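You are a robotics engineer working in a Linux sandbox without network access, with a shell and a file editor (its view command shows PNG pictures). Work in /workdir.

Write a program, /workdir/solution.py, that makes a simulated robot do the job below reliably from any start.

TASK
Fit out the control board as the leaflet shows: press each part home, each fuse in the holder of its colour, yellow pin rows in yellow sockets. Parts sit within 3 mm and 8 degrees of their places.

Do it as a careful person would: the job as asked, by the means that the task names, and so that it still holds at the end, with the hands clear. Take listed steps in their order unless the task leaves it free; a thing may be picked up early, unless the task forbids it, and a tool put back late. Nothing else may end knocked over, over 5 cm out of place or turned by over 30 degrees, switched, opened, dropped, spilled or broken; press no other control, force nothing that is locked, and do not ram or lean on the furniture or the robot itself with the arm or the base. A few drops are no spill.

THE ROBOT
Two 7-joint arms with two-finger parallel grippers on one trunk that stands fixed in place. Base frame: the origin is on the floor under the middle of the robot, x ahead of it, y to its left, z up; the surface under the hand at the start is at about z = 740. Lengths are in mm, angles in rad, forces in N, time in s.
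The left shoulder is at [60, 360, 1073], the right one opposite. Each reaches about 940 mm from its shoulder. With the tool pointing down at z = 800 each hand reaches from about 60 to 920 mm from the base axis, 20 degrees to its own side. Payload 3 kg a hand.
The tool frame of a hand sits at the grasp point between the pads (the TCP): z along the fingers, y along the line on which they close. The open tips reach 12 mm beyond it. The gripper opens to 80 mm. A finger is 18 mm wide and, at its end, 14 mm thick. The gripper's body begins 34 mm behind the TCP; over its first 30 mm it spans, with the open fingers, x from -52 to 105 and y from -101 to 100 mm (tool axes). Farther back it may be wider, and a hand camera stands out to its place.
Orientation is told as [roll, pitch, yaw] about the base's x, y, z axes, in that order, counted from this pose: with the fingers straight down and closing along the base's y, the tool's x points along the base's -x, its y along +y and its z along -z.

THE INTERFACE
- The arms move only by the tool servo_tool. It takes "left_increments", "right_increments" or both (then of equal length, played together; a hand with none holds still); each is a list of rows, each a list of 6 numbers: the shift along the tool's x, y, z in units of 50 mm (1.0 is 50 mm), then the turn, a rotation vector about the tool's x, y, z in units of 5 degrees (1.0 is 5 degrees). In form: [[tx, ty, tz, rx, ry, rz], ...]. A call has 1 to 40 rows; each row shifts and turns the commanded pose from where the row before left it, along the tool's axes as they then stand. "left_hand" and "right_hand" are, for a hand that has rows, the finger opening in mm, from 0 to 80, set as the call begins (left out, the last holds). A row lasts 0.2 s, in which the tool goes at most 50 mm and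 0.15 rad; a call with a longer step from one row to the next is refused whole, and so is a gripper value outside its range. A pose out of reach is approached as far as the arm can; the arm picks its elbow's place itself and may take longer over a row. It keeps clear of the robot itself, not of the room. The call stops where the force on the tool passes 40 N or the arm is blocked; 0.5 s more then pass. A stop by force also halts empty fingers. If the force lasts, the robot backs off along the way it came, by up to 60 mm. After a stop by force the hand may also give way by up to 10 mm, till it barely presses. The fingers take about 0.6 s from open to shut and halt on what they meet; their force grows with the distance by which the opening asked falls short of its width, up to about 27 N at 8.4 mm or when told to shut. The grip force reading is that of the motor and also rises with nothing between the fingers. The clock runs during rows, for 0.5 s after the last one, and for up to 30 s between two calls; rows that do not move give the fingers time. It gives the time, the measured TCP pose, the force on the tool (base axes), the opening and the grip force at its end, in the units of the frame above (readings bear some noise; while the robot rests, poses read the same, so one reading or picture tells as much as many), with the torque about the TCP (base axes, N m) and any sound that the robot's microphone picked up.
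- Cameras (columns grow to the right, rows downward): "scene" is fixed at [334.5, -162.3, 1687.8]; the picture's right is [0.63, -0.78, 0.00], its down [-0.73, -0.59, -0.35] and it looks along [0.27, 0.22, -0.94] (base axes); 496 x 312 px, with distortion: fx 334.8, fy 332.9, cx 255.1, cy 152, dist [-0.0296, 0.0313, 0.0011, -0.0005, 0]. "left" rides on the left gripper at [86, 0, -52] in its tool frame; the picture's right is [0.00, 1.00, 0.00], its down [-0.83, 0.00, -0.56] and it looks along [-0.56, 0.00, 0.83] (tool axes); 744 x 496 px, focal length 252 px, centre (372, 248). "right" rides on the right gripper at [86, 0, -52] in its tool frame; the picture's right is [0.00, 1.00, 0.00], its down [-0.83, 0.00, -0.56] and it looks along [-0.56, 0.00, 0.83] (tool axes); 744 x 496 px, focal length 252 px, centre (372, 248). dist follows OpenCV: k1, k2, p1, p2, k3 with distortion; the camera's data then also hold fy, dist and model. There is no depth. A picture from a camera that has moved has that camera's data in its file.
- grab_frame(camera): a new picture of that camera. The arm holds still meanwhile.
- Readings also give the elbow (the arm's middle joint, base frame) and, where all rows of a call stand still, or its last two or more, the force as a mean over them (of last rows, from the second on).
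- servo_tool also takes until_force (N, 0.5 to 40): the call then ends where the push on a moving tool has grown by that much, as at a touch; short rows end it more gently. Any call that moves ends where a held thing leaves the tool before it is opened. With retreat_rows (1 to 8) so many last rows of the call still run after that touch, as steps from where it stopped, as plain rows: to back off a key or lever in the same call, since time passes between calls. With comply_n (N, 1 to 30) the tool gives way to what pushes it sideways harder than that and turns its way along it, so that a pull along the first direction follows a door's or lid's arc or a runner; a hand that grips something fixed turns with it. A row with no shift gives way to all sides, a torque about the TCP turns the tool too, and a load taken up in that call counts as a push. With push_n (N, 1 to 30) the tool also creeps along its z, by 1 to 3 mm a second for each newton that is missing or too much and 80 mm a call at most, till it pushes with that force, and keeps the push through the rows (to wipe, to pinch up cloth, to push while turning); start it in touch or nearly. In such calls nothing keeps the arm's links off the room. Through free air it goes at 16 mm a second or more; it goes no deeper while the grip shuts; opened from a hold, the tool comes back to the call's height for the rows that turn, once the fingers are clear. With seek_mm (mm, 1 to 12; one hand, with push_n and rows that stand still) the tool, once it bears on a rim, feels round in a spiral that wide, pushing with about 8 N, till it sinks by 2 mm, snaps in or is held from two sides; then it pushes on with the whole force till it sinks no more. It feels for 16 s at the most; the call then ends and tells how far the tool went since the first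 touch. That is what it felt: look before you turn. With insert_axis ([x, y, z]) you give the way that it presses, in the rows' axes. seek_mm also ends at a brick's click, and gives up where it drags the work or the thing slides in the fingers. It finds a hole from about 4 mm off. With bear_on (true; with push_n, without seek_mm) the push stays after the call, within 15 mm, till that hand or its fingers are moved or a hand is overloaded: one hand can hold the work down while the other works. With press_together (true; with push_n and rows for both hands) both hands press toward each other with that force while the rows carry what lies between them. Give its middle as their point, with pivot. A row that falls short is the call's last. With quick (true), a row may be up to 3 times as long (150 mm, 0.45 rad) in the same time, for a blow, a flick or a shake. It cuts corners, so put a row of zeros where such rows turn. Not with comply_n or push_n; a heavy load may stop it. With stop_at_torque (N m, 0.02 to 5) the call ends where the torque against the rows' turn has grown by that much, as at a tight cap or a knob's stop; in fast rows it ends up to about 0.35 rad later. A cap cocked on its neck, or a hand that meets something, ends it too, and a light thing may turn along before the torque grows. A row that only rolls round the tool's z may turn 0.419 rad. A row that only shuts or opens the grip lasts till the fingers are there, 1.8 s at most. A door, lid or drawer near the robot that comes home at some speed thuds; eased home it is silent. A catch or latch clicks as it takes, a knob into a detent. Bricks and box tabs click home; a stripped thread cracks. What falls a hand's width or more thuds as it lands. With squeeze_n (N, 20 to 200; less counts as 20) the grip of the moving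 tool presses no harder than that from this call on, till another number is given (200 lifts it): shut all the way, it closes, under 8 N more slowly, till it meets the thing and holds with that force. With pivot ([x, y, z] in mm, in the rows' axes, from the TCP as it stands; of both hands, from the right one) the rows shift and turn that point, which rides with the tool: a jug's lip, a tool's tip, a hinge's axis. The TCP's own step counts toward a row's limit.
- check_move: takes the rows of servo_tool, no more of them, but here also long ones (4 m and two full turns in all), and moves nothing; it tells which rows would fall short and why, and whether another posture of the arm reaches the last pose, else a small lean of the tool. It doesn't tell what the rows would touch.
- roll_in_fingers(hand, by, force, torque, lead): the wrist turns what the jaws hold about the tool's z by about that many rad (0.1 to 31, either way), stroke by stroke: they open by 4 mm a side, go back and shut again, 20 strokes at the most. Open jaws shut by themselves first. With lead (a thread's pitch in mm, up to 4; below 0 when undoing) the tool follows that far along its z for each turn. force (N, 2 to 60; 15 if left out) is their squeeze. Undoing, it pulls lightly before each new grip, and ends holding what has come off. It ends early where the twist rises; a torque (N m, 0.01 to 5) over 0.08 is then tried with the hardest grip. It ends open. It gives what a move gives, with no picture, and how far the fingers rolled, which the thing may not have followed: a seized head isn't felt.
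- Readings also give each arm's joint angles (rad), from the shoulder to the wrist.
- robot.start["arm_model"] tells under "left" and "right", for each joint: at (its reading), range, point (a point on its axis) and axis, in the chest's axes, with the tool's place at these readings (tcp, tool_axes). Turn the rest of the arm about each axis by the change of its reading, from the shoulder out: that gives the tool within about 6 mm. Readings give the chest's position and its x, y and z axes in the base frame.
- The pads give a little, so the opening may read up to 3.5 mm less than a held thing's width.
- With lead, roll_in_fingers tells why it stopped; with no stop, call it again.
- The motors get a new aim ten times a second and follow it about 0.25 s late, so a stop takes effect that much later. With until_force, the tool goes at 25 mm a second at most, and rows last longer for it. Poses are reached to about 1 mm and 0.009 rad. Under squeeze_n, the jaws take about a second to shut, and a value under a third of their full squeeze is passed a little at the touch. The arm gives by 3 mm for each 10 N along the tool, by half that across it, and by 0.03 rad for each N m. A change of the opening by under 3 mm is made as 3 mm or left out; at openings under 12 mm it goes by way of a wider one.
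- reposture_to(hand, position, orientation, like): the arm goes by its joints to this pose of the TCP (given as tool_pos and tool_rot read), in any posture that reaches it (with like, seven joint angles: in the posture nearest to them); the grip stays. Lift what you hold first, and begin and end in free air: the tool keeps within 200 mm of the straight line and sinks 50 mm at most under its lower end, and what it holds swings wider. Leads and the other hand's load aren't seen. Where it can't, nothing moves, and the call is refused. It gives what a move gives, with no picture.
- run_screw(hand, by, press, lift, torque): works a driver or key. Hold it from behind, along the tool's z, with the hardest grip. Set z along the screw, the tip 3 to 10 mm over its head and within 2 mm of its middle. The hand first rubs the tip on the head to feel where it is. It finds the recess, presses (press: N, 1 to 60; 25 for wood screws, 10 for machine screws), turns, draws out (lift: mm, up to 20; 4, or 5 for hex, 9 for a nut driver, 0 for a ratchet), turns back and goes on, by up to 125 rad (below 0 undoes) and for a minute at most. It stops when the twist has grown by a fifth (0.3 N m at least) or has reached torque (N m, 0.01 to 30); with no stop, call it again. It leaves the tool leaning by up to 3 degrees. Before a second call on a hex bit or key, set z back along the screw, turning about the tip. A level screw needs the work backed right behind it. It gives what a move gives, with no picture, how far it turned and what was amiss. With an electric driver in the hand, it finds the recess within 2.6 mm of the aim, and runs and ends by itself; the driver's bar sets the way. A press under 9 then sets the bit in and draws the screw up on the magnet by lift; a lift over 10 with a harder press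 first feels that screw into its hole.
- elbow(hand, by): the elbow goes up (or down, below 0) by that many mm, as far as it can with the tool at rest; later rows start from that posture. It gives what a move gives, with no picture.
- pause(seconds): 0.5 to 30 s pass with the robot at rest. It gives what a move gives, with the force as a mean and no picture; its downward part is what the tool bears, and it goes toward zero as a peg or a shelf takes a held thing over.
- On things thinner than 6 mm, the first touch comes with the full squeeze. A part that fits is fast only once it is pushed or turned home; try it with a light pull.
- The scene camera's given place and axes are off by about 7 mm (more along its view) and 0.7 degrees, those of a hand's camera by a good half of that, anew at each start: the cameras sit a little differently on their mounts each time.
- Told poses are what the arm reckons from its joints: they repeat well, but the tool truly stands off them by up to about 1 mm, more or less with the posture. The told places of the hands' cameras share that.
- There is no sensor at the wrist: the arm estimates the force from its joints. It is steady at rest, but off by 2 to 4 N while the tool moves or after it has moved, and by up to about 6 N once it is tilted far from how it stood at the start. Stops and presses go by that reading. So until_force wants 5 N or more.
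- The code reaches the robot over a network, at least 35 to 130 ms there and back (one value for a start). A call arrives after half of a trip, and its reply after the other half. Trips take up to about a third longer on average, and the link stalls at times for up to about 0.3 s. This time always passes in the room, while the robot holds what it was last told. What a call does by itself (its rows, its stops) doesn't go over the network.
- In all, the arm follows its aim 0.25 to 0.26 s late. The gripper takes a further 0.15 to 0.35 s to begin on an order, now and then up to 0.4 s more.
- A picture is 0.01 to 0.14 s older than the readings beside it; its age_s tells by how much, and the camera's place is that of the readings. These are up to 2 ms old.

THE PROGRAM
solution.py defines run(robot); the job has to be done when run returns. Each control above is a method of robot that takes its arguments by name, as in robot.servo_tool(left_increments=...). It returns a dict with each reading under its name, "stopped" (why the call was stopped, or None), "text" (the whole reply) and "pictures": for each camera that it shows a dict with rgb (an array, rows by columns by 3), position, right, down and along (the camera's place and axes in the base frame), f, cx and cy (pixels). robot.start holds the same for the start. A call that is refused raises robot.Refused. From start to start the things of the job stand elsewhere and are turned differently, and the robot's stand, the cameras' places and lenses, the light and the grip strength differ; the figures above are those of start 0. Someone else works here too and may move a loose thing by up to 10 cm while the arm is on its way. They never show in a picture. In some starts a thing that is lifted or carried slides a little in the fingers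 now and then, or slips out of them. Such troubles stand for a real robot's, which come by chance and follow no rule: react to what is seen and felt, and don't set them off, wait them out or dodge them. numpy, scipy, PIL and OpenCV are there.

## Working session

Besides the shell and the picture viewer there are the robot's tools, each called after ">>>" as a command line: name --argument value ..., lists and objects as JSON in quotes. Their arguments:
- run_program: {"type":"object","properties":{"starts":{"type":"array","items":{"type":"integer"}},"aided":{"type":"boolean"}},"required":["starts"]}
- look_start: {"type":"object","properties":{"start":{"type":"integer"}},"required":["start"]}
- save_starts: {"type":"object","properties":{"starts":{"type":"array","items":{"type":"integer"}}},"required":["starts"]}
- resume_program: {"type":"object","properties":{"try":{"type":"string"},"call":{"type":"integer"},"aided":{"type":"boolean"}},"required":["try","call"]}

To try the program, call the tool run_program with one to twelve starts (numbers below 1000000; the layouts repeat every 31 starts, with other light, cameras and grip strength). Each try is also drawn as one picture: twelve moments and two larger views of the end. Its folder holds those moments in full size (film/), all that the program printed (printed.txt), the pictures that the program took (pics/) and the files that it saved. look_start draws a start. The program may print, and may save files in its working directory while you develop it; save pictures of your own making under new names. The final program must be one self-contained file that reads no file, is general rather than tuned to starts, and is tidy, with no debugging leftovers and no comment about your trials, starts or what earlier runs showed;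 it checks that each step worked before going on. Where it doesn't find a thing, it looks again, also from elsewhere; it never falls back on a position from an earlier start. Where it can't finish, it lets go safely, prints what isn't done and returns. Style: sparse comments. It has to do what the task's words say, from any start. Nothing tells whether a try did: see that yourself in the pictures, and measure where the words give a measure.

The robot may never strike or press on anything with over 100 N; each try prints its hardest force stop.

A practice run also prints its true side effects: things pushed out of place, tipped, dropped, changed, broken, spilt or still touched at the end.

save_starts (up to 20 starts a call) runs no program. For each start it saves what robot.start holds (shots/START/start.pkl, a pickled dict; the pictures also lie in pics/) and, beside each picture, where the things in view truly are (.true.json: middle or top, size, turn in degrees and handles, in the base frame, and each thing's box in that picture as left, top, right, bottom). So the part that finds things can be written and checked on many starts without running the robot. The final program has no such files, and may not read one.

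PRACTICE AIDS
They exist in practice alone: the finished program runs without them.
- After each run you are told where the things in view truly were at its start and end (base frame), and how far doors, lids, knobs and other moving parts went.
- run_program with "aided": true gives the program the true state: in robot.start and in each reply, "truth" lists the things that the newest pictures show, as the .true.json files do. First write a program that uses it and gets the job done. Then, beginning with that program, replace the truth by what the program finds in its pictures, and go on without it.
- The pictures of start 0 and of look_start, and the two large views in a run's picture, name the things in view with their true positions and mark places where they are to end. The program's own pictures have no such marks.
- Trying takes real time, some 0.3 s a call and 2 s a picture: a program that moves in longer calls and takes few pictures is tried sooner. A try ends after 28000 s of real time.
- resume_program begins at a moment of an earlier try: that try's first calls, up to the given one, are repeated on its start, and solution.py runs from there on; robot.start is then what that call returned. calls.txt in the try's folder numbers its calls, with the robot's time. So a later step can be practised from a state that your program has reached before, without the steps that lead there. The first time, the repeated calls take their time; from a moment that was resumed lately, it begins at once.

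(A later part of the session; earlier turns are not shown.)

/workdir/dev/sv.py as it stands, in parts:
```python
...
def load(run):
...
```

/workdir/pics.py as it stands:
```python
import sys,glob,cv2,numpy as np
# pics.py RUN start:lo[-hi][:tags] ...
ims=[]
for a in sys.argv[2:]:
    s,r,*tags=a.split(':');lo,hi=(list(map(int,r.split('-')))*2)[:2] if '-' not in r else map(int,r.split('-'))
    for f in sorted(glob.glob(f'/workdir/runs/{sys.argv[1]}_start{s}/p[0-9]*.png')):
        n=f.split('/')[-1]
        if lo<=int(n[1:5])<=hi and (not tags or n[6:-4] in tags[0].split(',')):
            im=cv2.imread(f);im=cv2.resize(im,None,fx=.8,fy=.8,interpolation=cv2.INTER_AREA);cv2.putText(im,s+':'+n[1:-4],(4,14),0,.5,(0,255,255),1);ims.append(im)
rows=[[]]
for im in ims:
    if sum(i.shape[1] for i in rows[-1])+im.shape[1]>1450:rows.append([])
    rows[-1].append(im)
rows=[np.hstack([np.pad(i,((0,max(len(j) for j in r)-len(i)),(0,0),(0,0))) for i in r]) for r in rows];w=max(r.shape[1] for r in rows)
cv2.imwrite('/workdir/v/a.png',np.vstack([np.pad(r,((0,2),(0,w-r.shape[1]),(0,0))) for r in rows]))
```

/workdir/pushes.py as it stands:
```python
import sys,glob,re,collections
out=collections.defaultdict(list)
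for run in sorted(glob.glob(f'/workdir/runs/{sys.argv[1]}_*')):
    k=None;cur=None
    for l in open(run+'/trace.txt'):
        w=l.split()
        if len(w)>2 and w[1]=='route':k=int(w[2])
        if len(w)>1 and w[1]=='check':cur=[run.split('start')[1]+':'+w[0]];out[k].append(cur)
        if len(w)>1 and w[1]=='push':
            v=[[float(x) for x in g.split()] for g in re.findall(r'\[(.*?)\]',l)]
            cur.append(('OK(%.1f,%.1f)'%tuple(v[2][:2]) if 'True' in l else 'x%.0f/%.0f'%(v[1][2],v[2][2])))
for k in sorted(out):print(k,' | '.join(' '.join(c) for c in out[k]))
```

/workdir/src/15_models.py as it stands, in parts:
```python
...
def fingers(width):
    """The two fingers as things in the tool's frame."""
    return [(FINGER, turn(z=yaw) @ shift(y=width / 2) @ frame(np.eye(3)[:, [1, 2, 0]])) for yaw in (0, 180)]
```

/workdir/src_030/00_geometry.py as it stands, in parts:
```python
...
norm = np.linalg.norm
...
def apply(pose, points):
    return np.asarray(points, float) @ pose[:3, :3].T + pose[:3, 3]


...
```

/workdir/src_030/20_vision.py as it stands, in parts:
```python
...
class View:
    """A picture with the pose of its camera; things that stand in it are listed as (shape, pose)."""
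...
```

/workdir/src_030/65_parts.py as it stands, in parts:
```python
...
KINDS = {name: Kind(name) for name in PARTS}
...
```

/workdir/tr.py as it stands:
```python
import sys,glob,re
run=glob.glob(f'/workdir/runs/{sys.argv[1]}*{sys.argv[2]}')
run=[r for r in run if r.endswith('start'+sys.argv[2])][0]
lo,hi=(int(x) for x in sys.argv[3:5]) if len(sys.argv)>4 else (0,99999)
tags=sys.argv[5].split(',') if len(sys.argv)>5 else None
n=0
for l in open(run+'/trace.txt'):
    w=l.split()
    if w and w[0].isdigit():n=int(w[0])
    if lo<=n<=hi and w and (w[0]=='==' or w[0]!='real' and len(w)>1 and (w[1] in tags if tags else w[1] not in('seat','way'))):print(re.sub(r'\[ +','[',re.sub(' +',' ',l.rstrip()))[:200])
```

```bash
cd /workdir && for s in 6 17; do echo "--- $s"; python3 tr.py 032 $s 0 99999 route,TROUBLE,'!!' | cut -c1-130 | awk '{k=$2 $3 $4 $5 $6 $7 $8; if (k!=p) print; p=k}' | head -70; done
```

```text
--- 6
194 route 0 driver 12.78 left [756. 136. 761.] 105.15 True
== 0 driver True [([0.3, -0.1, 0.5], -90.0, 0)] ck 240
241 route 1 driver 49.89 left [675. 197. 747.] 105.15 False
263 route 1 driver 13.08 left [456. -11. 747.] 105.15 True
== 1 driver True [([0.3, -0.1, 0.5], -90.0, 0)] ck 309
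310 route 2 driver 50.31 left [752. 226. 747.] 105.15 False
553 route 2 driver 51.57 left [808. 60. 747.] 105.15 False
563 TROUBLE the driver is no longer at [808. 60. 747.]
570 route 2 driver 55.3 left [809. 56. 747.] 105.15 False
579 TROUBLE the driver is no longer at [809. 56. 747.]
586 route 2 driver 61.83 left [810. 53. 747.] 105.15 False
651 route 2 driver 65.42 left [821. 53. 747.] 105.15 False
660 TROUBLE the driver is no longer at [821. 53. 747.]
667 route 2 driver 69.63 left [821. 48. 747.] 105.15 False
677 TROUBLE the driver is no longer at [821. 48. 747.]
== 2 driver False [] ck 677
677 TROUBLE there is no driver to be had
== 3 driver False [] ck 677
677 route 4 radio 52.11 right [813. -99. 746.] 180.0 False
684 TROUBLE the radio is no longer at [813. -99. 746.]
692 route 4 radio 52.11 right [813. -99. 746.] 180.0 False
696 TROUBLE the radio is no longer at [813. -99. 746.]
704 route 4 radio 52.02 right [813. -99. 746.] 180.0 False
708 TROUBLE the radio is no longer at [813. -99. 746.]
716 route 4 radio 52.02 right [813. -99. 746.] 180.0 False
720 TROUBLE the radio is no longer at [813. -99. 746.]
728 route 4 radio 52.07 right [813. -99. 746.] 180.0 False
732 TROUBLE the radio is no longer at [813. -99. 746.]
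740 route 4 radio 52.01 right [813. -99. 746.] 180.0 False
744 TROUBLE the radio is no longer at [813. -99. 746.]
== 4 radio False [] ck 744
744 route 5 red fuse 20.4 right [786. -195. 742.] 90.0 True
822 !! reposture_to stopped (right hand): the held thing left the tool; the commanded pose is now the measured one []
822 TROUBLE the red fuse is no longer at [428. -58. 831.]
910 route 5 red fuse 16.47 right [371. -27. 742.] 90.0 True
935 !! reposture_to stopped (right hand): the held thing left the tool; the commanded pose is now the measured one ['heard: thud']
935 TROUBLE the red fuse is no longer at [432. -144. 907.]
957 route 5 red fuse 16.39 left [372. 13. 742.] 90.0 True
967 TROUBLE the red fuse is no longer at [372. 13. 742.]
974 route 5 red fuse 27.53 left [371. 13. 742.] 90.0 True
984 TROUBLE the red fuse is no longer at [371. 13. 742.]
991 route 5 red fuse 38.52 left [371. 12. 742.] 90.0 True
1001 TROUBLE the red fuse is no longer at [371. 12. 742.]
1008 route 5 red fuse 49.26 left [369. 12. 742.] 90.0 True
1018 TROUBLE the red fuse is no longer at [369. 12. 742.]
== 5 red fuse False [] ck 1018
1018 route 6 blue fuse 16.67 right [567. -173. 756.] 90.0 True
1135 TROUBLE the part does not go in
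1149 route 6 blue fuse 17.18 right [456. -12. 742.] 90.0 True
1204 !! reposture_to stopped (right hand): the held thing left the tool; the commanded pose is now the measured one ['heard: thud'
1204 TROUBLE the blue fuse is no longer at [447. -9. 857.]
1213 route 6 blue fuse 16.43 left [431. -3. 742.] 90.0 True
1222 TROUBLE the blue fuse is no longer at [431. -3. 742.]
1230 route 6 blue fuse 27.15 left [430. -4. 742.] 90.0 True
1239 TROUBLE the blue fuse is no longer at [430. -4. 742.]
1246 route 6 blue fuse 38.27 left [430. -6. 742.] 90.0 True
1255 TROUBLE the blue fuse is no longer at [430. -6. 742.]
1262 route 6 blue fuse 49.42 left [429. -7. 742.] 90.0 True
1271 TROUBLE the blue fuse is no longer at [429. -7. 742.]
== 6 blue fuse False [] ck 1271
1271 route 7 relay 11.0 right [550. -63. 761.] 90.0 True
1385 TROUBLE the part does not go in
1400 route 7 relay 9.72 right [455. -10. 748.] 77.66 True
== 7 relay True [([-0.9, 0.4, 2.3], -89.0, 2)] ck 1428
1429 route 8 display 10.14 right [763. -144. 752.] 25.75 True
== 8 display True [([-0.1, 0.1, 1.4], -90.0, 3)] ck 1458
1459 route 9 plug 13.4 right [571. 72. 760.] 88.01 True
1564 TROUBLE the part does not go in
1578 route 9 plug 12.7 right [453. -11. 746.] 88.01 True
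1688 TROUBLE the part does not go in
--- 17
191 route 0 driver 6.19 left [728. 242. 751.] 0.0 True
== 0 driver True [([0.0, -0.2, 1.0], -91.0, 1)] ck 219
220 route 1 driver 13.24 right [723. -175. 761.] 105.15 True
== 1 driver True [([-0.3, -0.1, -0.0], -90.0, 0)] ck 266
267 route 2 driver 13.47 left [809. 160. 761.] 105.15 True
== 2 driver True [([-0.5, 0.0, 1.0], -89.0, 1)] ck 312
313 route 3 driver 52.6 left [850. 188. 747.] 105.15 False
536 TROUBLE there is no driver to be had
== 3 driver False [] ck 536
536 route 4 radio 20.29 right [860. -200. 746.] 180.0 True
652 !! servo_tool None ['heard: thud']
653 TROUBLE the part does not go in
682 route 4 radio 12.57 left [435. -210. 746.] 180.0 True
712 TROUBLE the left hand finds no way to [435. -210. 787.]
712 route 4 radio 12.56 left [435. -210. 746.] 180.0 True
742 TROUBLE the left hand finds no way to [435. -210. 787.]
742 route 4 radio 12.78 left [435. -210. 746.] 180.0 True
770 TROUBLE the left hand finds no way to [435. -210. 787.]
770 route 4 radio 12.92 left [435. -210. 746.] 180.0 True
792 TROUBLE the left hand finds no way to [435. -210. 787.]
792 route 4 radio 12.69 left [435. -210. 746.] 180.0 True
820 TROUBLE the left hand finds no way to [435. -210. 787.]
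== 4 radio False [] ck 820
820 route 5 red fuse 22.13 right [792. -26. 757.] 90.0 True
852 !! reposture_to stopped (right hand): the held thing left the tool; the commanded pose is now the measured one []
852 TROUBLE the red fuse is no longer at [415. 18. 825.]
1100 TROUBLE there is no red fuse to be had
== 5 red fuse False [] ck 1415
1415 route 6 blue fuse 17.24 right [792. -266. 757.] 90.0 True
1444 !! servo_tool stopped in row 2 (left hand): the held thing left the tool; the commanded pose is now the measured one []
1444 TROUBLE the left hand was stopped: stopped in row 2 (left hand): the held thing left the tool; the commanded pose is now the 
1460 route 6 blue fuse 16.13 left [504. -2. 743.] 90.0 True
1469 TROUBLE the blue fuse is no longer at [504. -2. 743.]
1478 route 6 blue fuse 27.29 left [504. -4. 743.] 90.0 True
1487 TROUBLE the blue fuse is no longer at [504. -4. 743.]
1496 route 6 blue fuse 38.14 left [502. -6. 743.] 90.0 True
1505 TROUBLE the blue fuse is no longer at [502. -6. 743.]
1513 route 6 blue fuse 49.02 left [503. -6. 743.] 90.0 True
1522 TROUBLE the blue fuse is no longer at [503. -6. 743.]
1530 route 6 blue fuse 60.02 left [502. -6. 743.] 90.0 True
1539 TROUBLE the blue fuse is no longer at [502. -6. 743.]
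== 6 blue fuse False [] ck 1539
1539 route 7 relay 10.65 right [609. -267. 762.] 90.0 True
1648 TROUBLE the part does not go in
1663 route 7 relay 58.9 right [492. -3. 748.] 90.0 True
1669 TROUBLE the relay is no longer at [492. -3. 748.]
1677 route 7 relay 58.44 right [491. -3. 748.] 90.0 True
1783 TROUBLE the part does not go in
1797 route 7 relay 25.73 right [505. -2. 748.] 90.0 True
1905 TROUBLE the part does not go in
1920 route 7 relay 26.66 right [506. -2. 748.] 90.0 True
2027 TROUBLE the part does not go in
2041 route 7 relay 21.61 right [505. -4. 748.] 90.0 True
2148 TROUBLE the part does not go in
== 7 relay False [] ck 2148
2162 route 8 display 7.49 right [807. -90. 761.] 0.0 True
== 8 display True [([-0.4, 0.6, 0.9], -90.0, 1)] ck 2189
2190 route 9 plug 13.05 right [556. -358. 748.] 90.0 True
2226 !! reposture_to stopped (right hand): the held thing left the tool; the commanded pose is now the measured one []
2226 TROUBLE the plug is no longer at [412. -66. 830.]
2332 route 9 plug 13.21 left [640. 105. 760.] 88.01 True
2343 TROUBLE the plug is no longer at [640. 105. 760.]
2352 route 9 plug 15.06 right [727. -349. 746.] 90.0 True
2467 TROUBLE the part does not go in
2482 route 9 plug 13.76 right [503. 118. 746.] 90.0 True
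2628 TROUBLE the part does not go in
2771 route 9 plug 12.03 left [360. 68. 748.] 90.0 True
2776 TROUBLE the plug is no longer at [360. 68. 748.]
2784 route 9 plug 12.18 left [359. 69. 748.] 90.0 True
2789 TROUBLE the plug is no longer at [359. 69. 748.]
```

```bash
cd /workdir && python3 pics.py 032 7:273 7:778 7:254 6:684 6:696 6:957-967 6:1213-1222 17:1460-1469 17:1669 17:2776 6:553-563 && python3 tr.py 032 6 553 580; python3 tr.py 032 6 677 696;  python3 tr.py 032 6 957 984; python3 tr.py 032 17 1460 1487; python3 tr.py 032 7 249 259
```

```text
553 route 2 driver 51.57 left [808. 60. 747.] 105.15 False
558 hover [-0.29 0.09 0.02] 0.51 0.69 | true [0.2 -0.5 0.4] -0.3
561 down [-0.07 -0.09 -0.29 -0.48 0.54 -6.48] 2.5 [-1.7 -3. 2.3]
561 grip 38.6 28.77
563 TROUBLE the driver is no longer at [808. 60. 747.]
570 route 2 driver 55.3 left [809. 56. 747.] 105.15 False
574 hover [-0.71 -0.39 -0.07] 0.49 0.55 | true [0.3 0.3 0.6] -0.4
577 down [-0.08 0. 0.08 -1.45 -0.71 -8.28] 2.5 [0.9 -0.8 2.2]
577 grip 33.9 23.92
579 TROUBLE the driver is no longer at [809. 56. 747.]
677 TROUBLE the driver is no longer at [821. 48. 747.]
== 2 driver False [] ck 677
677 TROUBLE there is no driver to be had
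677 TROUBLE there is no driver to be had
677 TROUBLE there is no driver to be had
677 TROUBLE there is no driver to be had
677 TROUBLE there is no driver to be had
677 TROUBLE there is no driver to be had
== 3 driver False [] ck 677
677 route 4 radio 52.11 right [813. -99. 746.] 180.0 False
684 hover [0.81 -0.97 -0.1 ] 0.69 -0.04 | true [-1.2 -1.2 1. ] 1.1
684 TROUBLE the radio is no longer at [813. -99. 746.]
692 route 4 radio 52.11 right [813. -99. 746.] 180.0 False
696 hover [0.84 -0.54 -0.02] 0.61 -0.23 | true [-1.1 -0.8 1.3] 0.9
696 TROUBLE the radio is no longer at [813. -99. 746.]
957 route 5 red fuse 16.39 left [372. 13. 742.] 90.0 True
962 hover [0.17 0.53 -0.21] 0.9 0.45 | true [-0. -0.3 0.3] -2.6
965 down [0.3 -0.3 -0. 0.11 0.51 -5.17] 2.5 [2.8 -0.7 2.3]
965 grip 28.7 18.5
967 TROUBLE the red fuse is no longer at [372. 13. 742.]
974 route 5 red fuse 27.53 left [371. 13. 742.] 90.0 True
979 hover [-0.25 0.1 -0.14] 0.87 0.44 | true [-0.2 -0.2 0. ] -3.2
982 down [-0.17 0.07 -0.32 -0.55 0.14 -5.25] 2.5 [0.4 0.1 3.9]
982 grip 28.9 18.5
984 TROUBLE the red fuse is no longer at [371. 13. 742.]
1460 route 6 blue fuse 16.13 left [504. -2. 743.] 90.0 True
1464 hover [-0.36 -0.01 -0.15] 0.82 0.76 | true [0.4 0.5 -0.2] -3.8
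1467 down [-0.17 0.14 -0.05 -0.85 -0.48 -4.24] 2.5 [1.5 -0.3 0.6]
1467 grip 28.3 18.5
1469 TROUBLE the blue fuse is no longer at [504. -2. 743.]
1478 route 6 blue fuse 27.29 left [504. -4. 743.] 90.0 True
1482 hover [0.01 0.02 -0.08] 0.83 0.76 | true [0.2 0.2 -0.4] -3.5
1485 down [-0.13 0.24 -0.16 -0.98 -0.31 -2.72] 2.5 [0.4 0. 1. ]
1485 grip 28.8 18.5
1487 TROUBLE the blue fuse is no longer at [504. -4. 743.]
249 route 1 driver 18.66 left [751. 225. 761.] 105.15 True
254 hover [-0.69 0.2 -0.18] 0.56 0.56 | true [-0.1 -0.1 0.3] 0.6
257 down [0.24 -0.26 0.03 -0.17 -0.38 -12.42] 2.5 [0.6 1.1 -1. ]
257 grip 26.0 20.32
259 TROUBLE the driver is no longer at [751. 225. 761.]
```

View /workdir/v/a.png

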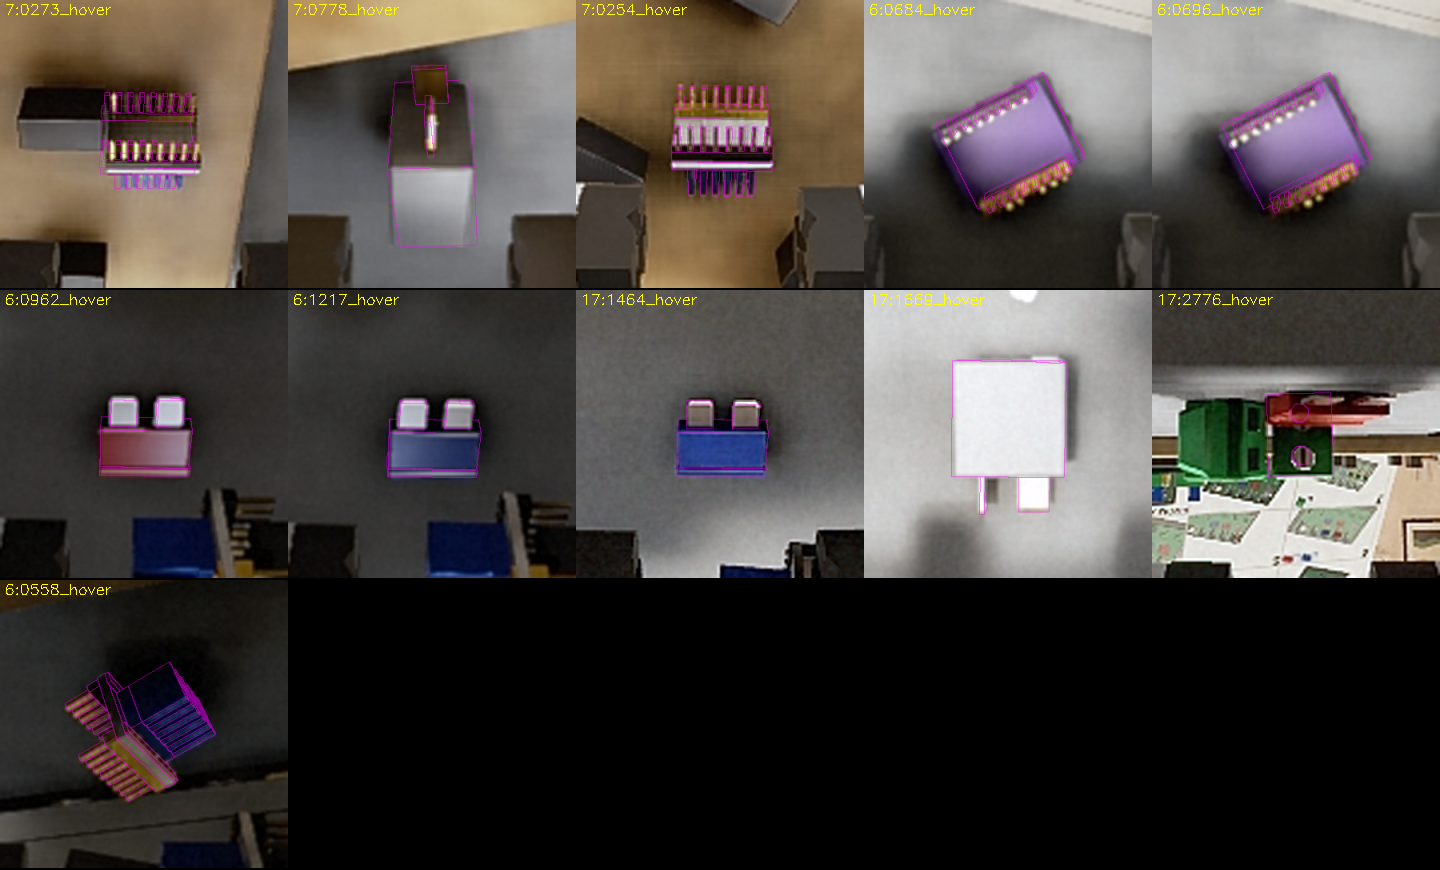

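```bash
cd /workdir && python3 tr.py 032 6 305 335; python3 tr.py 032 17 310 340; ls runs/032_start6/pics | head -400 | tr '\n' ' ' | cut -c1-300; python3 - <<'E'
import cv2,glob,numpy as np
ims=[]
for run,ns in (('032_start6',(315,323,327,962)),('032_start17',(318,326,330,2776))):
    fs=sorted(glob.glob(f'/workdir/runs/{run}/pics/*.png'))
    row=[]
    for n in ns:
        f=min(fs,key=lambda f:abs(int(f.split('/')[-1].split('_')[0])-n));print(f)
        im=cv2.imread(f)[90:440,190:550];im=(255*(im/255)**.7).astype('u1');row.append(im)
    ims.append(np.hstack(row))
cv2.imwrite('v/a.png',np.vstack(ims))
E
```

```text
307 push (0, 0) [0.31 -0.1 7.53] [0.32 0.54 5.23] [0.26 0.44 0.32] [2.9 -0.5 28.1] True 13.0
== 1 driver True [([0.3, -0.1, 0.5], -90.0, 0)] ck 309
310 route 2 driver 50.31 left [752. 226. 747.] 105.15 False
316 hover [-0.22 -0.25 0.04] 0.72 0.76 | true [-0.1 -0.5 0.2] -0.2
318 down [-0.03 0.22 0.12 -0.03 0.13 0.36] 0.0 [-0.1 -1.6 2. ]
319 grip 17.6 24.98
323 laid [0.55 0.08 -0.06] 0.0
310 push (0, 0) [0.18 0.02 8.52] [-0.02 0.4 5.22] [-0.23 -0.08 -0.49] [2.3 -0.8 25.8] True 13.2
== 2 driver True [([-0.5, 0.0, 1.0], -89.0, 1)] ck 312
313 route 3 driver 52.6 left [850. 188. 747.] 105.15 False
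319 hover [-0.59 0.52 -0.08] 0.45 0.52 | true [0. -0. -0.2] -0.4
321 down [0.25 0.09 -0.02 -0.66 -0.11 0.6 ] 2.5 [0.7 -0.9 0.4]
322 grip 21.7 28.84
326 laid [0.6 -0.77 -0.68] 0.0
000_left.json 000_left.png 000_right.json 000_right.png 000_scene.json 000_scene.png 006_left.json 006_left.png 009_left.json 009_left.png 014_left.json 014_left.png 018_left.json 018_left.png 022_left.json 022_left.png 025_left.json 025_left.png 029_left.json 029_left.png 033_left.json 033_left.png
/workdir/runs/032_start6/pics/317_left.png
/workdir/runs/032_start6/pics/324_left.png
/workdir/runs/032_start6/pics/325_right.png
/workdir/runs/032_start6/pics/963_left.png
/workdir/runs/032_start17/pics/322_left.png
/workdir/runs/032_start17/pics/323_right.png
/workdir/runs/032_start17/pics/330_left.png
/workdir/runs/032_start17/pics/2772_left.png
```

View /workdir/v/a.png

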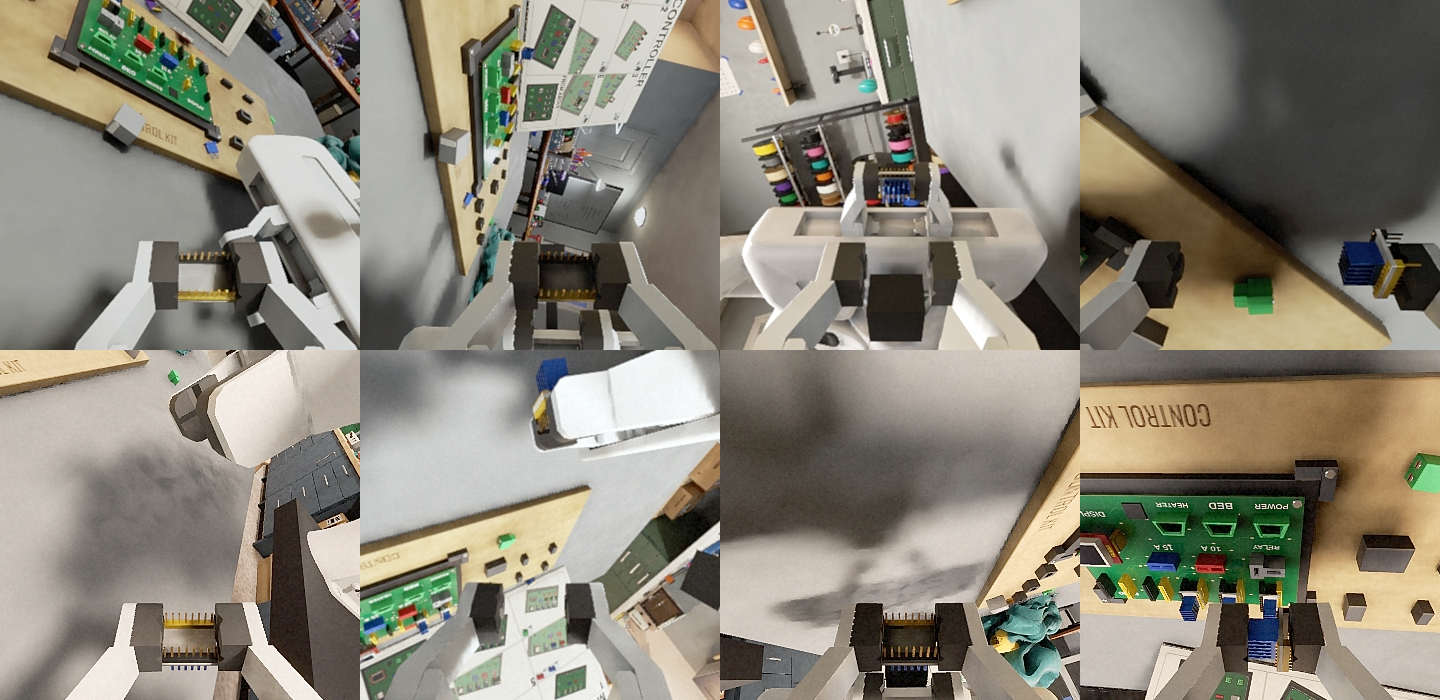

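```bash
cd /workdir
grep -n -m2 -A22 '^## 6 ' runs/032_start6/log.txt | cut -c1-220; grep -h -A6 -m2 'check_move' runs/0*/log.txt runs/0*/printed.txt | head -20 | cut -c1-400; python3 -c "
import pickle
d=pickle.load(open('runs/032_start7/v0580_hover.pkl','rb'));print(d['truth'])"; ls runs/032_start7 | grep -v '^[pv]0\|^[pv]1' | tr '\n' ' '; head -12 runs/032_start7/calls.txt | cut -c1-150
```

```text
88:## 6 servo_tool {'left_increments': ([0.0, 0.0, 0.0, 0.0, 0.0, 0.0], 1), 'left_hand': 14.0}
89-t: 8.7
90-left_tool_pos: [443.7, 67.1, 861.7]
91-left_tool_rot: [-0.004, 0.511, -0.005]
92-left_contact_force: [1.8, 0.5, -0.5]
93-left_mean force: [1.71, 0.62, -0.56]
94-left_torque: [0.28, -0.12, 0.02]
95-left_gripper_width: 14.0
96-left_grasp_force: 0.0
97-left_joint angles: [0.318, 0.379, 0.251, 2.128, 0.201, 1.091, 0.436]
98-left_elbow: [235.2, 281.0, 1337.0]
99-right_tool_pos: [419.9, -340.3, 969.9]
100-right_tool_rot: [0.002, 0.0, -0.004]
101-right_contact_force: [-0.2, 0.7, 1.9]
102-right_mean force: [-0.05, 0.52, 1.79]
103-right_torque: [-0.07, 0.06, 0.02]
104-right_gripper_width: 80.0
105-right_grasp_force: 0.1
106-right_joint angles: [0.646, -0.508, -0.635, 2.779, -0.401, 0.824, 0.356]
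107-right_elbow: [12.9, -457.0, 1381.0]
108-left joints allow a turn about the tool's z of: [4.887, -1.745]
109-chest position: [0.0, 0.2, 1073.0]
110-chest axes: [[1.0, 0.0, 0.0], [0.0, 1.0, 0.0], [0.0, 0.0, 1.0]]
{'name': 'blue blade fuse', 'centre': [698.0, -218.0, 742.0], 'size': [19.0, 5.0, 19.0], 'yaw': -2.0, 'tilt': 87, 'foot_top_z': [739.0, 745.0]}
calls.txt ck1043.pkl ck199.pkl ck248.pkl ck328.pkl ck378.pkl ck447.pkl ck501.pkl ck54.pkl ck572.pkl ck771.pkl ck843.pkl ck872.pkl ck936.pkl ck989.pkl film film.png log.txt pics printed.txt solution.py trace.txt 1 3.4 s reposture_to
2 4.6 s servo_tool
3 6.5 s reposture_to
4 7.7 s pause
5 7.8 s grab_frame
6 9.0 s servo_tool
7 10.1 s pause
8 10.2 s grab_frame
9 12.3 s servo_tool
10 14.8 s reposture_to
11 15.9 s pause
12 16.0 s grab_frame
```

```bash
cd /workdir && for s in 0 3 10 14; do echo "--- $s"; python3 tr.py 032 $s 0 99999 TROUBLE,'!!' | sed 's/the commanded pose.*one//; s/stopped (/(/' | cut -c1-110 | awk '{k=$2 $3 $4 $5 $6 $7 $8; if (k!=p) print; p=k}' | head -42; done
```

```text
--- 0
== 0 driver True [([0.3, -0.1, 1.3], -89.0, 0)] ck 247
== 1 driver True [([0.3, 0.0, 0.3], -90.0, 0)] ck 296
== 2 driver True [([0.3, 0.2, 0.3], -90.0, 0)] ck 353
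== 3 driver True [([-0.7, 0.3, 1.3], -90.0, 3)] ck 401
460 TROUBLE the other hand cannot take the part
482 !! reposture_to (right hand): the held thing left the tool;  []
482 TROUBLE the radio is no longer at [440. -20. 790.]
580 TROUBLE the other hand cannot take the part
== 4 radio True [([-2.1, -1.8, 6.9], -90.0, 0)] ck 639
693 TROUBLE the other hand cannot take the part
792 !! reposture_to (left hand): the held thing left the tool;  ['heard: thud']
792 TROUBLE the red fuse is no longer at [440. 247. 975.]
793 !! servo_tool None ['heard: thud']
998 TROUBLE the red fuse is no longer at [485. 191. 763.]
1490 TROUBLE there is no red fuse to be had
== 5 red fuse False [] ck 1490
1496 TROUBLE the blue fuse is no longer at [539. -143. 756.]
1513 !! servo_tool stopped in row 2 (right hand): the held thing left the tool;  []
1513 TROUBLE the blue fuse is no longer at [533. -143. 801.]
== 6 blue fuse True [([-2.5, 1.1, 1.2], 90.0, 1)] ck 1691
1697 TROUBLE the relay is no longer at [576. -180. 761.]
1851 TROUBLE the part does not go in
== 7 relay True [([-0.2, 1.3, 2.1], -89.0, 2)] ck 1912
== 8 display True [([-1.1, 1.0, 1.2], -91.0, 0)] ck 1957
1995 !! reposture_to (left hand): the held thing left the tool;  []
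1995 TROUBLE the plug is no longer at [528. 184. 810.]
2011 !! servo_tool stopped in row 2 (left hand): the held thing left the tool;  []
2011 TROUBLE the plug is no longer at [552. 201. 805.]
== 9 plug True [([0.6, 1.0, 1.1], -90.0, 1)] ck 2134
== 10 plug True [([0.4, -0.2, 1.1], -91.0, 0)] ck 2182
2211 !! reposture_to (left hand): the held thing left the tool;  []
2211 TROUBLE the plug is no longer at [419. 13. 849.]
== 11 plug True [([-0.6, -0.4, 1.1], -91.0, 0)] ck 2280
--- 3
== 0 driver True [([0.2, -0.1, -0.3], -89.0, 0)] ck 242
== 1 driver True [([-0.1, -1.0, 0.7], -90.0, 0)] ck 288
== 2 driver True [([-0.2, -0.9, -0.3], -90.0, 0)] ck 354
== 3 driver True [([-1.3, -0.8, -0.3], -90.0, 0)] ck 422
== 4 radio True [([-0.2, -0.7, 0.3], -90.0, 0)] ck 449
516 !! servo_tool stopped in row 1 (left hand): the held thing left the tool;  []
516 TROUBLE the red fuse is no longer at [439. 7. 802.]
== 5 red fuse True [([-0.1, -0.6, 0.5], -90.0, 0)] ck 600
655 !! reposture_to (left hand): the held thing left the tool;  []
655 TROUBLE the blue fuse is no longer at [681. 3. 827.]
1178 TROUBLE there is no blue fuse to be had
== 6 blue fuse False [] ck 1496
1500 TROUBLE the relay is no longer at [597. 72. 762.]
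== 7 relay False [] ck 1674
1679 TROUBLE the display is no longer at [805. 15. 761.]
1704 TROUBLE the other hand cannot take the part
2064 TROUBLE the part does not go in
== 8 display True [([-4.6, 2.0, 5.6], -95.0, 3)] ck 2892
2898 TROUBLE the plug is no longer at [591. -116. 760.]
3055 TROUBLE the part does not go in
3253 !! servo_tool stopped in row 6 (left hand): the force on the tool passed its limit at 40 N (the readings 
3265 TROUBLE the other hand cannot take the part
== 9 plug False [] ck 3395
3580 !! servo_tool stopped in row 3 (left hand): the force on the tool passed its limit at 40 N (the readings 
3586 TROUBLE the part does not go in
3624 !! servo_tool stopped in row 1 (right hand): the force on the tool passed its limit at 45 N (the readings
3624 TROUBLE the right hand was stopped: stopped in row 1 (right hand): the force on the tool passed its limit
3714 TROUBLE the other hand cannot take the part
3867 !! servo_tool stopped in row 4 (right hand): the force on the tool passed its limit at 40 N (the readings
3897 TROUBLE the part does not go in
3934 !! servo_tool stopped in row 1 (right hand): the force on the tool passed its limit at 45 N (the readings
3934 TROUBLE the right hand was stopped: stopped in row 1 (right hand): the force on the tool passed its limit
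3972 !! servo_tool stopped in row 1 (right hand): the force on the tool passed its limit at 64 N (the readings
3972 TROUBLE the right hand was stopped: stopped in row 1 (right hand): the force on the tool passed its limit
== 10 plug False [([2.5, 0.3, 11.5], -101.0, 2)] ck 3972
== 11 plug True [([-3.2, -2.9, -0.5], -100.0, 0)] ck 4026
--- 10
== 0 driver True [([0.7, -0.4, -0.2], -90.0, 0)] ck 259
== 1 driver True [([0.6, -0.4, -0.2], -90.0, 0)] ck 306
== 2 driver True [([0.3, -0.3, 0.8], -90.0, 1)] ck 355
361 TROUBLE the driver is no longer at [664. 260. 761.]
== 3 driver False [] ck 425
== 4 radio True [([0.0, -1.2, 1.4], -90.0, 0)] ck 488
518 !! reposture_to (left hand): the held thing left the tool;  []
518 TROUBLE the red fuse is no longer at [341. 36. 774.]
641 TROUBLE there is no red fuse to be had
== 5 red fuse False [] ck 811
835 !! reposture_to (right hand): the held thing left the tool;  ['heard: thud']
835 TROUBLE the blue fuse is no longer at [428. -135. 897.]
== 6 blue fuse True [([-0.1, -0.0, 1.7], 90.0, 4)] ck 953
== 7 relay True [([0.3, -0.6, 1.6], -89.0, 2)] ck 999
1015 !! reposture_to (left hand): the held thing left the tool;  []
1015 TROUBLE the display is no longer at [404. 62. 823.]
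== 8 display True [([-0.3, -0.8, 0.7], -90.0, 0)] ck 1081
== 9 plug True [([0.3, 0.4, 0.6], -89.0, 0)] ck 1127
1150 !! reposture_to (right hand): the held thing left the tool;  ['heard: thud']
1150 TROUBLE the plug is no longer at [477. -218. 974.]
1187 !! reposture_to (right hand): the held thing left the tool;  ['heard: thud']
1187 TROUBLE the plug is no longer at [410. -61. 900.]
1237 !! reposture_to (left hand): the held thing left the tool;  ['heard: thud']
1237 TROUBLE the plug is no longer at [472. 239. 959.]
== 10 plug True [([0.1, -0.8, 0.6], -90.0, 1)] ck 1305
1315 TROUBLE there is no way to put the part down
== 11 plug False [] ck 1315
--- 14
217 TROUBLE the driver is no longer at [707. 259. 762.]
== 0 driver True [([0.3, 0.3, -0.3], -90.0, 0)] ck 272
283 !! servo_tool stopped in row 2 (left hand): the held thing left the tool;  []
283 TROUBLE the driver is no longer at [714. 368. 793.]
== 1 driver True [([0.2, 0.3, -0.3], -90.0, 0)] ck 353
== 2 driver True [([0.1, 0.4, -0.3], -90.0, 0)] ck 402
== 3 driver True [([0.1, 0.5, -0.3], -89.0, 0)] ck 447
459 !! reposture_to (left hand): the held thing left the tool;  []
459 TROUBLE the radio is no longer at [701. 233. 809.]
514 !! reposture_to (right hand): the held thing left the tool;  ['heard: thud']
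514 TROUBLE the radio is no longer at [612. -74. 850.]
== 4 radio True [([-0.6, -0.0, 8.3], -90.0, 6)] ck 612
617 TROUBLE the red fuse is no longer at [745. 118. 757.]
707 !! reposture_to (left hand): the held thing left the tool;  ['heard: thud']
707 TROUBLE the red fuse is no longer at [473. 216. 971.]
708 !! reposture_to None ['heard: thud']
900 TROUBLE there is no red fuse to be had
== 5 red fuse False [] ck 1077
== 6 blue fuse True [([-2.0, -1.3, 5.6], -90.0, 1)] ck 1134
1139 TROUBLE the relay is no longer at [561. -54. 762.]
1179 !! reposture_to (left hand): the held thing left the tool;  ['heard: thud']
1179 TROUBLE the relay is no longer at [463. 64. 937.]
== 7 relay True [([-0.6, 0.6, 2.5], -91.0, 1)] ck 1402
== 8 display True [([-1.1, 0.2, 6.6], -90.0, 3)] ck 1431
1437 TROUBLE the plug is no longer at [565. -144. 760.]
== 9 plug True [([-0.0, 0.2, 2.5], -89.0, 3)] ck 1514
== 10 plug True [([-0.2, 0.1, 3.5], -89.0, 3)] ck 1563
1607 TROUBLE the other hand cannot take the part
== 11 plug True [([-0.3, 0.1, 4.5], -89.0, 3)] ck 1665
```

```bash
cd /workdir && python3 tr.py 032 0 425 460; echo; python3 tr.py 032 0 610 640; echo; python3 tr.py 032 14 575 612; echo;  python3 tr.py 032 0 1925 1957; echo; python3 tr.py 032 3 630 657; python3 pushes.py 032 | sed -n '5p;9p' | cut -c1-900
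```

```text
426 taken [-0.16 -0.11 -0.22 -0.51 -0.35 0.56] 24.8 [-3.6 1.2 0.9] [-1.6 -0.9 -2.3]
434 gauge right [-0.13 0.02 0.46] [0.36 -0.84 0.49] 0.41 | true [0. 0.3 1. ] 0.8
439 check [0.04 -0. 0.15] [-0.22 0.56 -0.08] 0.4 | true [-0.4 -0.2 1.2] 1.5
439 board [0.02 -0.16 -0.09 -0.01 0.42 -0.68] 0.08 0.23
449 push (0, 0) [-0.44 -0.39 8.95] [0.25 0.61 6.34] [0.47 -1.38 -3.66] [3.2 1.5 31. ] False 24.3
450 eased [1.23 -2.55 -3.86] [3.1 2.4 1.2]
453 risen -0.56 [0.09 -0.19 -0.58 0.73 -1.22 -0.8 ]
460 loose 0.39 -0.02
460 gauge right [-0.13 -0.45 -7.4 ] [13.98 -0.76 -0.71] 0.39 | true [-0.2 0.5 0.6] 0.6
460 TROUBLE the other hand cannot take the part

610 gauge right [0.02 0.03 -0.44] [-0.6 -2.3 0.68] 0.39 | true [-0.2 0.5 1.2] 0.6
615 check [-0.01 -0.16 0.05] [0.01 0.51 0. ] 0.19 | true [0.2 -0.2 0.9] 0.4
615 board [0.16 -0.18 -0.32 -3.17 -1.98 2.5 ] -0.11 0.07
624 push (0, 0) [0.39 -0.42 8.21] [0.07 0.06 3.21] [-0.09 0.18 0.71] [4.2 1.2 29.5] False 24.8
625 eased [1.88 -1.04 0.6 ] [2.9 0.1 1. ]
628 risen 8.63 [0.84 -1.29 0.24 3.67 -0.19 6.84]
636 pressed [-0.07 -0.24 7.32] [0.8 -0.5 30.7] False
637 pressed [-0.07 -0.24 7.32] [3.5 1.5 29.4] False
638 pressed [-2.47 -1.64 7.52] [-0.7 -0.3 -0.2] False
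== 4 radio True [([-2.1, -1.8, 6.9], -90.0, 0)] ck 639
639 route 5 red fuse 21.73 right [728. -54. 742.] 90.0 True

579 gauge left [-0.29 0.2 0.22] [0.49 0.05 -0.27] 0.36 | true [-0.7 -0.2 0.7] 0.3
584 check [-0.39 -0.04 -0.73] [0.29 -0.07 -0.11] 0.39 | true [-0.3 0. -0.5] 0.6
584 board [-0.17 0.15 -0.17 0.38 0.23 0.53] -0.02 0.73
590 push (0, 0) [-0.14 -0.28 7.73] [-0.1 0.56 4.96] [-0.99 -0.51 -1.98] [4.1 -4.2 29.4] False 24.8
591 eased [-1.37 -0.98 -1.95] [2.1 -2.4 1. ]
594 risen -0.02 [-0.43 0.25 -0.26 -0.37 -0.84 0.46]
601 loose 0.24 0.24
601 gauge left [-0.1 0.13 -3.02] [-1.69 -2.67 -0.02] 0.24 | true [-0.7 -0.7 1.3] 0.1
606 check [-0.3 -0.18 -0.84] [0.14 -0.58 -0.31] 0.27 | true [-1.1 0.3 -0. ] 1.4
606 board [-0.34 -0.36 -0.56 3.11 -1.39 3.23] -0.42 0.27
610 push (0, 0) [-0.24 0.17 9.38] [-0.32 0.58 7.81] [-0.7 0.12 2.97] [3.1 -1.7 29. ] True 24.8
== 4 radio True [([-0.6, -0.0, 8.3], -90.0, 6)] ck 612

1928 gauge left [-0.48 0.48 0.36] [-0.18 -3.4 -0.48] 0.96 | true [-0.4 0.2 -0.3] -0.2
1933 check [-0.56 0.19 0.41] [-0.49 -0.27 -0.36] 1.27 | true [-1. -0.4 -0.1] 1.2
1933 board [0.03 -0.1 0.29 0.03 -0.68 0.48] 0.07 0.3
1942 push (0, 0) [-0.38 -0.11 8.19] [-0.49 0.29 4.49] [-0.37 -1.5 -1.31] [3.3 -4.6 30.9] False 36.2
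1943 eased [-0.49 -1.51 -1.21] [-0.1 -4.8 1.2]
1946 risen 2.17 [-0.73 -0.57 0.66 -0.39 -0.38 1.37]
1954 pressed [1.09 0.07 0.59] [0.2 -1.8 30.6] True
1955 pressed [0.99 0.07 0.49] [2.4 -4.1 29.9] True
1956 pressed [-0.11 1.37 0.69] [-2.9 -2. 0.7] True
== 8 display True [([-1.1, 1.0, 1.2], -91.0, 0)] ck 1957
1957 route 9 plug 13.8 right [510. -238. 746.] 88.01 True

635 gauge left [1.06 0.33 1.16] [-0.25 -0.04 -0.05] 0.39 | true [-0.7 -0.7 -0.1] -0.4
640 check [0.12 0.02 0.16] [-0.34 0.16 -0.13] 0.31 | true [0. 0. 1.] 0.8
640 board [-0.06 0.16 -0.21 0.61 -0.62 -0.49] 0.0 0.51
649 push (0, 0) [-0.87 0.44 9.38] [0.04 0.29 5.3 ] [-1.77 0.21 -1.28] [4.7 -4.2 29.6] False 4.0
650 eased [-1.82 -0.1 -1.3 ] [4.6 -1. 1.1]
653 risen 0.06 [-1.12 0.43 0.02 0.15 -1.16 0.09]
655 !! reposture_to stopped (left hand): the held thing left the tool; the commanded pose is now the measured one []
655 TROUBLE the blue fuse is no longer at [681. 3. 827.]
4 0:439 x6/-4 | 0:615 x3/1 | 10:478 OK(0.1,-0.3) | 14:584 x5/-2 | 14:606 OK(-0.7,0.1) | 3:443 OK(-0.1,0.2) | 5:429 OK(0.2,-0.2) | 7:491 OK(-0.3,-0.3)
8 0:1933 x4/-1 | 10:1075 OK(-0.2,0.1) | 14:1424 OK(-0.3,-0.8) | 17:2183 OK(-0.4,-0.1) | 3:1735 x7/6 x6/5 x5/5 x6/5 x5/5 | 3:1787 x7/7 x7/7 x7/6 x7/7 x7/7 | 3:1841 x8/7 x8/7 x7/7 x8/7 x7/7 | 3:1900 x8/7 x7/7 x8/7 x8/7 x7/7 | 3:1958 x8/7 x8/8 x8/8 x8/8 x8/7 | 3:2021 x8/8 x8/8 x8/8 x8/8 x8/8 | 3:2094 x8/6 x7/6 x7/6 x7/6 x7/6 | 3:2152 x6/5 x6/5 x6/5 x6/5 x6/5 | 3:2206 x6/5 x6/5 x6/5 x6/6 x6/5 | 3:2263 x7/6 x6/6 x6/6 x6/6 x7/6 | 3:2321 x6/5 x6/5 x6/5 x6/5 x6/5 | 3:2379 x6/6 x6/6 x6/6 x7/6 x7/6 | 3:2457 x6/6 x6/6 x6/6 x6/6 x6/6 | 3:2508 x7/7 x7/7 x7/7 x7/7 x7/7 | 3:2561 x8/7 x7/7 x7/7 x7/7 x7/7 | 3:2612 x7/7 x7/7 x7/7 x7/7 x7/7 | 3:2663 x7/7 x7/7 x7/7 x7/7 x7/7 | 3:2720 x7/7 x7/7 x7/7 x7/7 x7/7 | 3:2790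 x7/6 x6/6 x6/6 x6/6 x6/6 | 3:2843 x7/7 x7/7 x7/7 x7/7 x7/6 | 5:755 OK(0.3,-0.3) | 6:1448 OK(-0.1,-0.1) | 7:864 OK(-0.5,0.6)
```

```bash
cd /workdir && cat >> dev/common.py <<'E'
def load_v(f):
    d=pickle.load(open(f,'rb'));vs=[]
    for v in d['views']:
        w=View(v['im'].astype('f4'),v['pose'],v['f'],(372,248),v['blur']);w.tool,w.width=v['tool'],v['width']
        w.things=[(s,w.tool@l) for s,l in fingers(w.width)];vs.append(w)
    if len(vs)>1:vs[1].things+=vs[0].things
    return vs,KINDS[d['kind'][0]],d['poses'][0],d['truth'],d['args']
E
ls runs/032_*/v*_gauge.pkl | wc -l; python3 - <<'E'
exec(open('/workdir/dev/common.py').read())
import collections
c=collections.Counter()
for f in sorted(glob.glob('/workdir/runs/032_*/v*_gauge.pkl')):
    d=pickle.load(open(f,'rb'));k=d['kind'][0]
    if k in('driver','display','radio'):continue
    t=d['truth'];p=d['poses'][0]
    e=t['centre']-apply(p,KINDS[k].shape.centre)
    c[k]+=1
    if c[k]<200 and (norm(e)>2.2):print(f.split('/')[-2][9:],f.split('/')[-1][1:5],k,e.round(1),t['tilt'],round(np.degrees(np.arccos(p[2,2]))),t['yaw'],round(d['args'][-1],2),end=' ; ')
print(c)
E
```

```text
414
0 0653 red fuse [-4.5 -0.5  4.9] 133 43 39.0 0.27 ; 0 0671 red fuse [3.  5.2 1.2] 111 64 131.0 0.1 ; 0 0693 red fuse [2.9 6.4 1.4] 105 75 133.0 0.06 ; 0 1733 relay [-6.2 -3.3  6.8] 137 44 38.0 0.2 ; 0 1751 relay [ 5.4  6.9 -0. ] 93 88 134.0 0.27 ; 0 1773 relay [6.3 6.2 0.3] 92 89 132.0 0.33 ; 0 1784 relay [ 6.7  6.5 -0.2] 93 88 131.0 0.39 ; 0 1809 relay [9.3 9.9 0.4] 92 89 132.0 0.42 ; 0 1834 relay [10.2  9.8  0.2] 92 88 132.0 0.34 ; 17 1555 relay [-6.7  0.1 -6.1] 46 136 152.0 0.09 ; 17 1573 relay [-6.8 -0.5 -6.9] 46 136 152.0 0.1 ; 17 1591 relay [-6.8 -0.4 -6.4] 46 137 152.0 0.1 ; 17 1604 relay [-7.2 -3.5 -4.6] 44 132 152.0 0.13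 ; 17 1618 relay [-7.2  1.8 -7.4] 42 143 152.0 0.11 ; 17 1636 relay [-6.5  1.6 -7.3] 42 143 153.0 0.09 ; 17 2519 plug [-12.   17.   -0.7] 131 85 -79.0 0.1 ; 17 2542 plug [-12.   16.5   0.3] 134 84 -78.0 0.07 ; 17 2567 plug [-12.4  16.1   0. ] 134 83 -79.0 0.11 ; 17 2592 plug [-12.8  16.4   0.7] 134 82 -77.0 0.11 ; 17 2612 plug [-12.3  16.1   0.7] 134 80 -77.0 0.11 ; 17 3136 plug [-25.3  14.8 -14.7] 132 136 -77.0 0.04 ; 17 3149 plug [-25.5  15.2 -14.9] 132 136 -77.0 0.04 ; 17 3162 plug [-26.7  20.3 -13.9] 134 135 -79.0 0.06 ; 17 3175 plug [-26.8  22.5 -13.7] 134 136 -80.0 0.07 ; 17 3188 plug [-27.7  22.5 -13. ] 134 135 -79.0 0.07 ; 17 3201 plug [-27.1  22.9 -13.4] 134 136 -79.0 0.07 ; 17 3233 plug [-25.6  15.5 -14.9] 133 137 -78.0 0.02 ; 17 3259 plug [-23.8   6.2 -15.2] 132 125 -78.0 0.05 ; 17 3272 plug [-23.9   5.6 -14.9] 132 126 -78.0 0.05 ; 17 3285 plug [-24.3   5.2 -15.2] 134 126 -79.0 0.05 ; 17 3298 plug [-24.8   5.8 -15.6] 134 126 -79.0 0.05 ; 17 3311 plug [-24.7   5.8 -15.4] 134 126 -80.0 0.05 ; 17 3324 plug [-24.4   5.7 -15.5] 134 126 -80.0 0.04 ; 17 3357 plug [-15.7  12.9  -4.6] 134 137 -81.0 0.03 ; 5 0549 relay [-3.   5.1 -8.9] 39 140 141.0 0.09 ; 5 0566 relay [-6.2  7.7 -0.3] 91 90 37.0 0.22 ; 5 0586 relay [-5.8  6.9 -0.8] 91 89 39.0 0.18 ; 5 0611 relay [-6.2  6.9  0.4] 91 89 40.0 0.19 ; 5 0635 relay [-5.7  7.8  0.5] 92 88 41.0 0.18 ; 5 0659 relay [-6.1  7.4 -0.5] 91 89 41.0 0.18 ; 6 2627 plug [-14.2   2.7   8.1] 130 71 -18.0 0.01 ; 6 3123 plug [-1.4  3.7 -5. ] 141 132 -74.0 0.09 ; 6 3136 plug [-1.8  4.4 -4.9] 141 131 -74.0 0.07 ; 6 3150 plug [-1.5  4.4 -6.3] 141 131 -85.0 0.06 ; 6 3309 plug [  6.5  11.6 -85.8] 87 100 -43.0 0.09 ; 6 3328 plug [  7.1  12.2 -84.1] 87 103 -43.0 0.1 ; 6 3343 plug [  7.5  12.9 -82.9] 87 107 -43.0 0.08 ; 6 3363 plug [  7.9  14.1 -81.7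] 87 110 -43.0 0.08 ; 6 3378 plug [  7.6  15.1 -80.9] 87 112 -43.0 0.07 ; 6 3393 plug [  9.2  15.9 -79.6] 87 116 -43.0 0.08 ; 7 0591 blue fuse [-3.4  2.5 -6.1] 46 134 154.0 0.18 ; 7 0609 blue fuse [-4.6  6.1  0.4] 90 92 -141.0 0.14 ; 7 0633 blue fuse [-5.3  6.   0.1] 88 93 -138.0 0.16 ; 7 0655 blue fuse [-4.7  6.2 -0.1] 87 94 -136.0 0.12 ; 7 0677 blue fuse [-4.6  6.1 -0.4] 86 95 -133.0 0.16 ; 7 0697 blue fuse [-5.3  5.4 -0.3] 84 96 -131.0 0.15 ; Counter({'plug': 198, 'relay': 58, 'blue fuse': 29, 'red fuse': 20})
```

```bash
cd /workdir && python3 pics.py 032 0:653 0:671:gauge 0:1733:gauge 0:1751:gauge 17:1555:gauge 5:549:gauge 7:591:gauge 7:609:gauge
```

```text
(no output)
```

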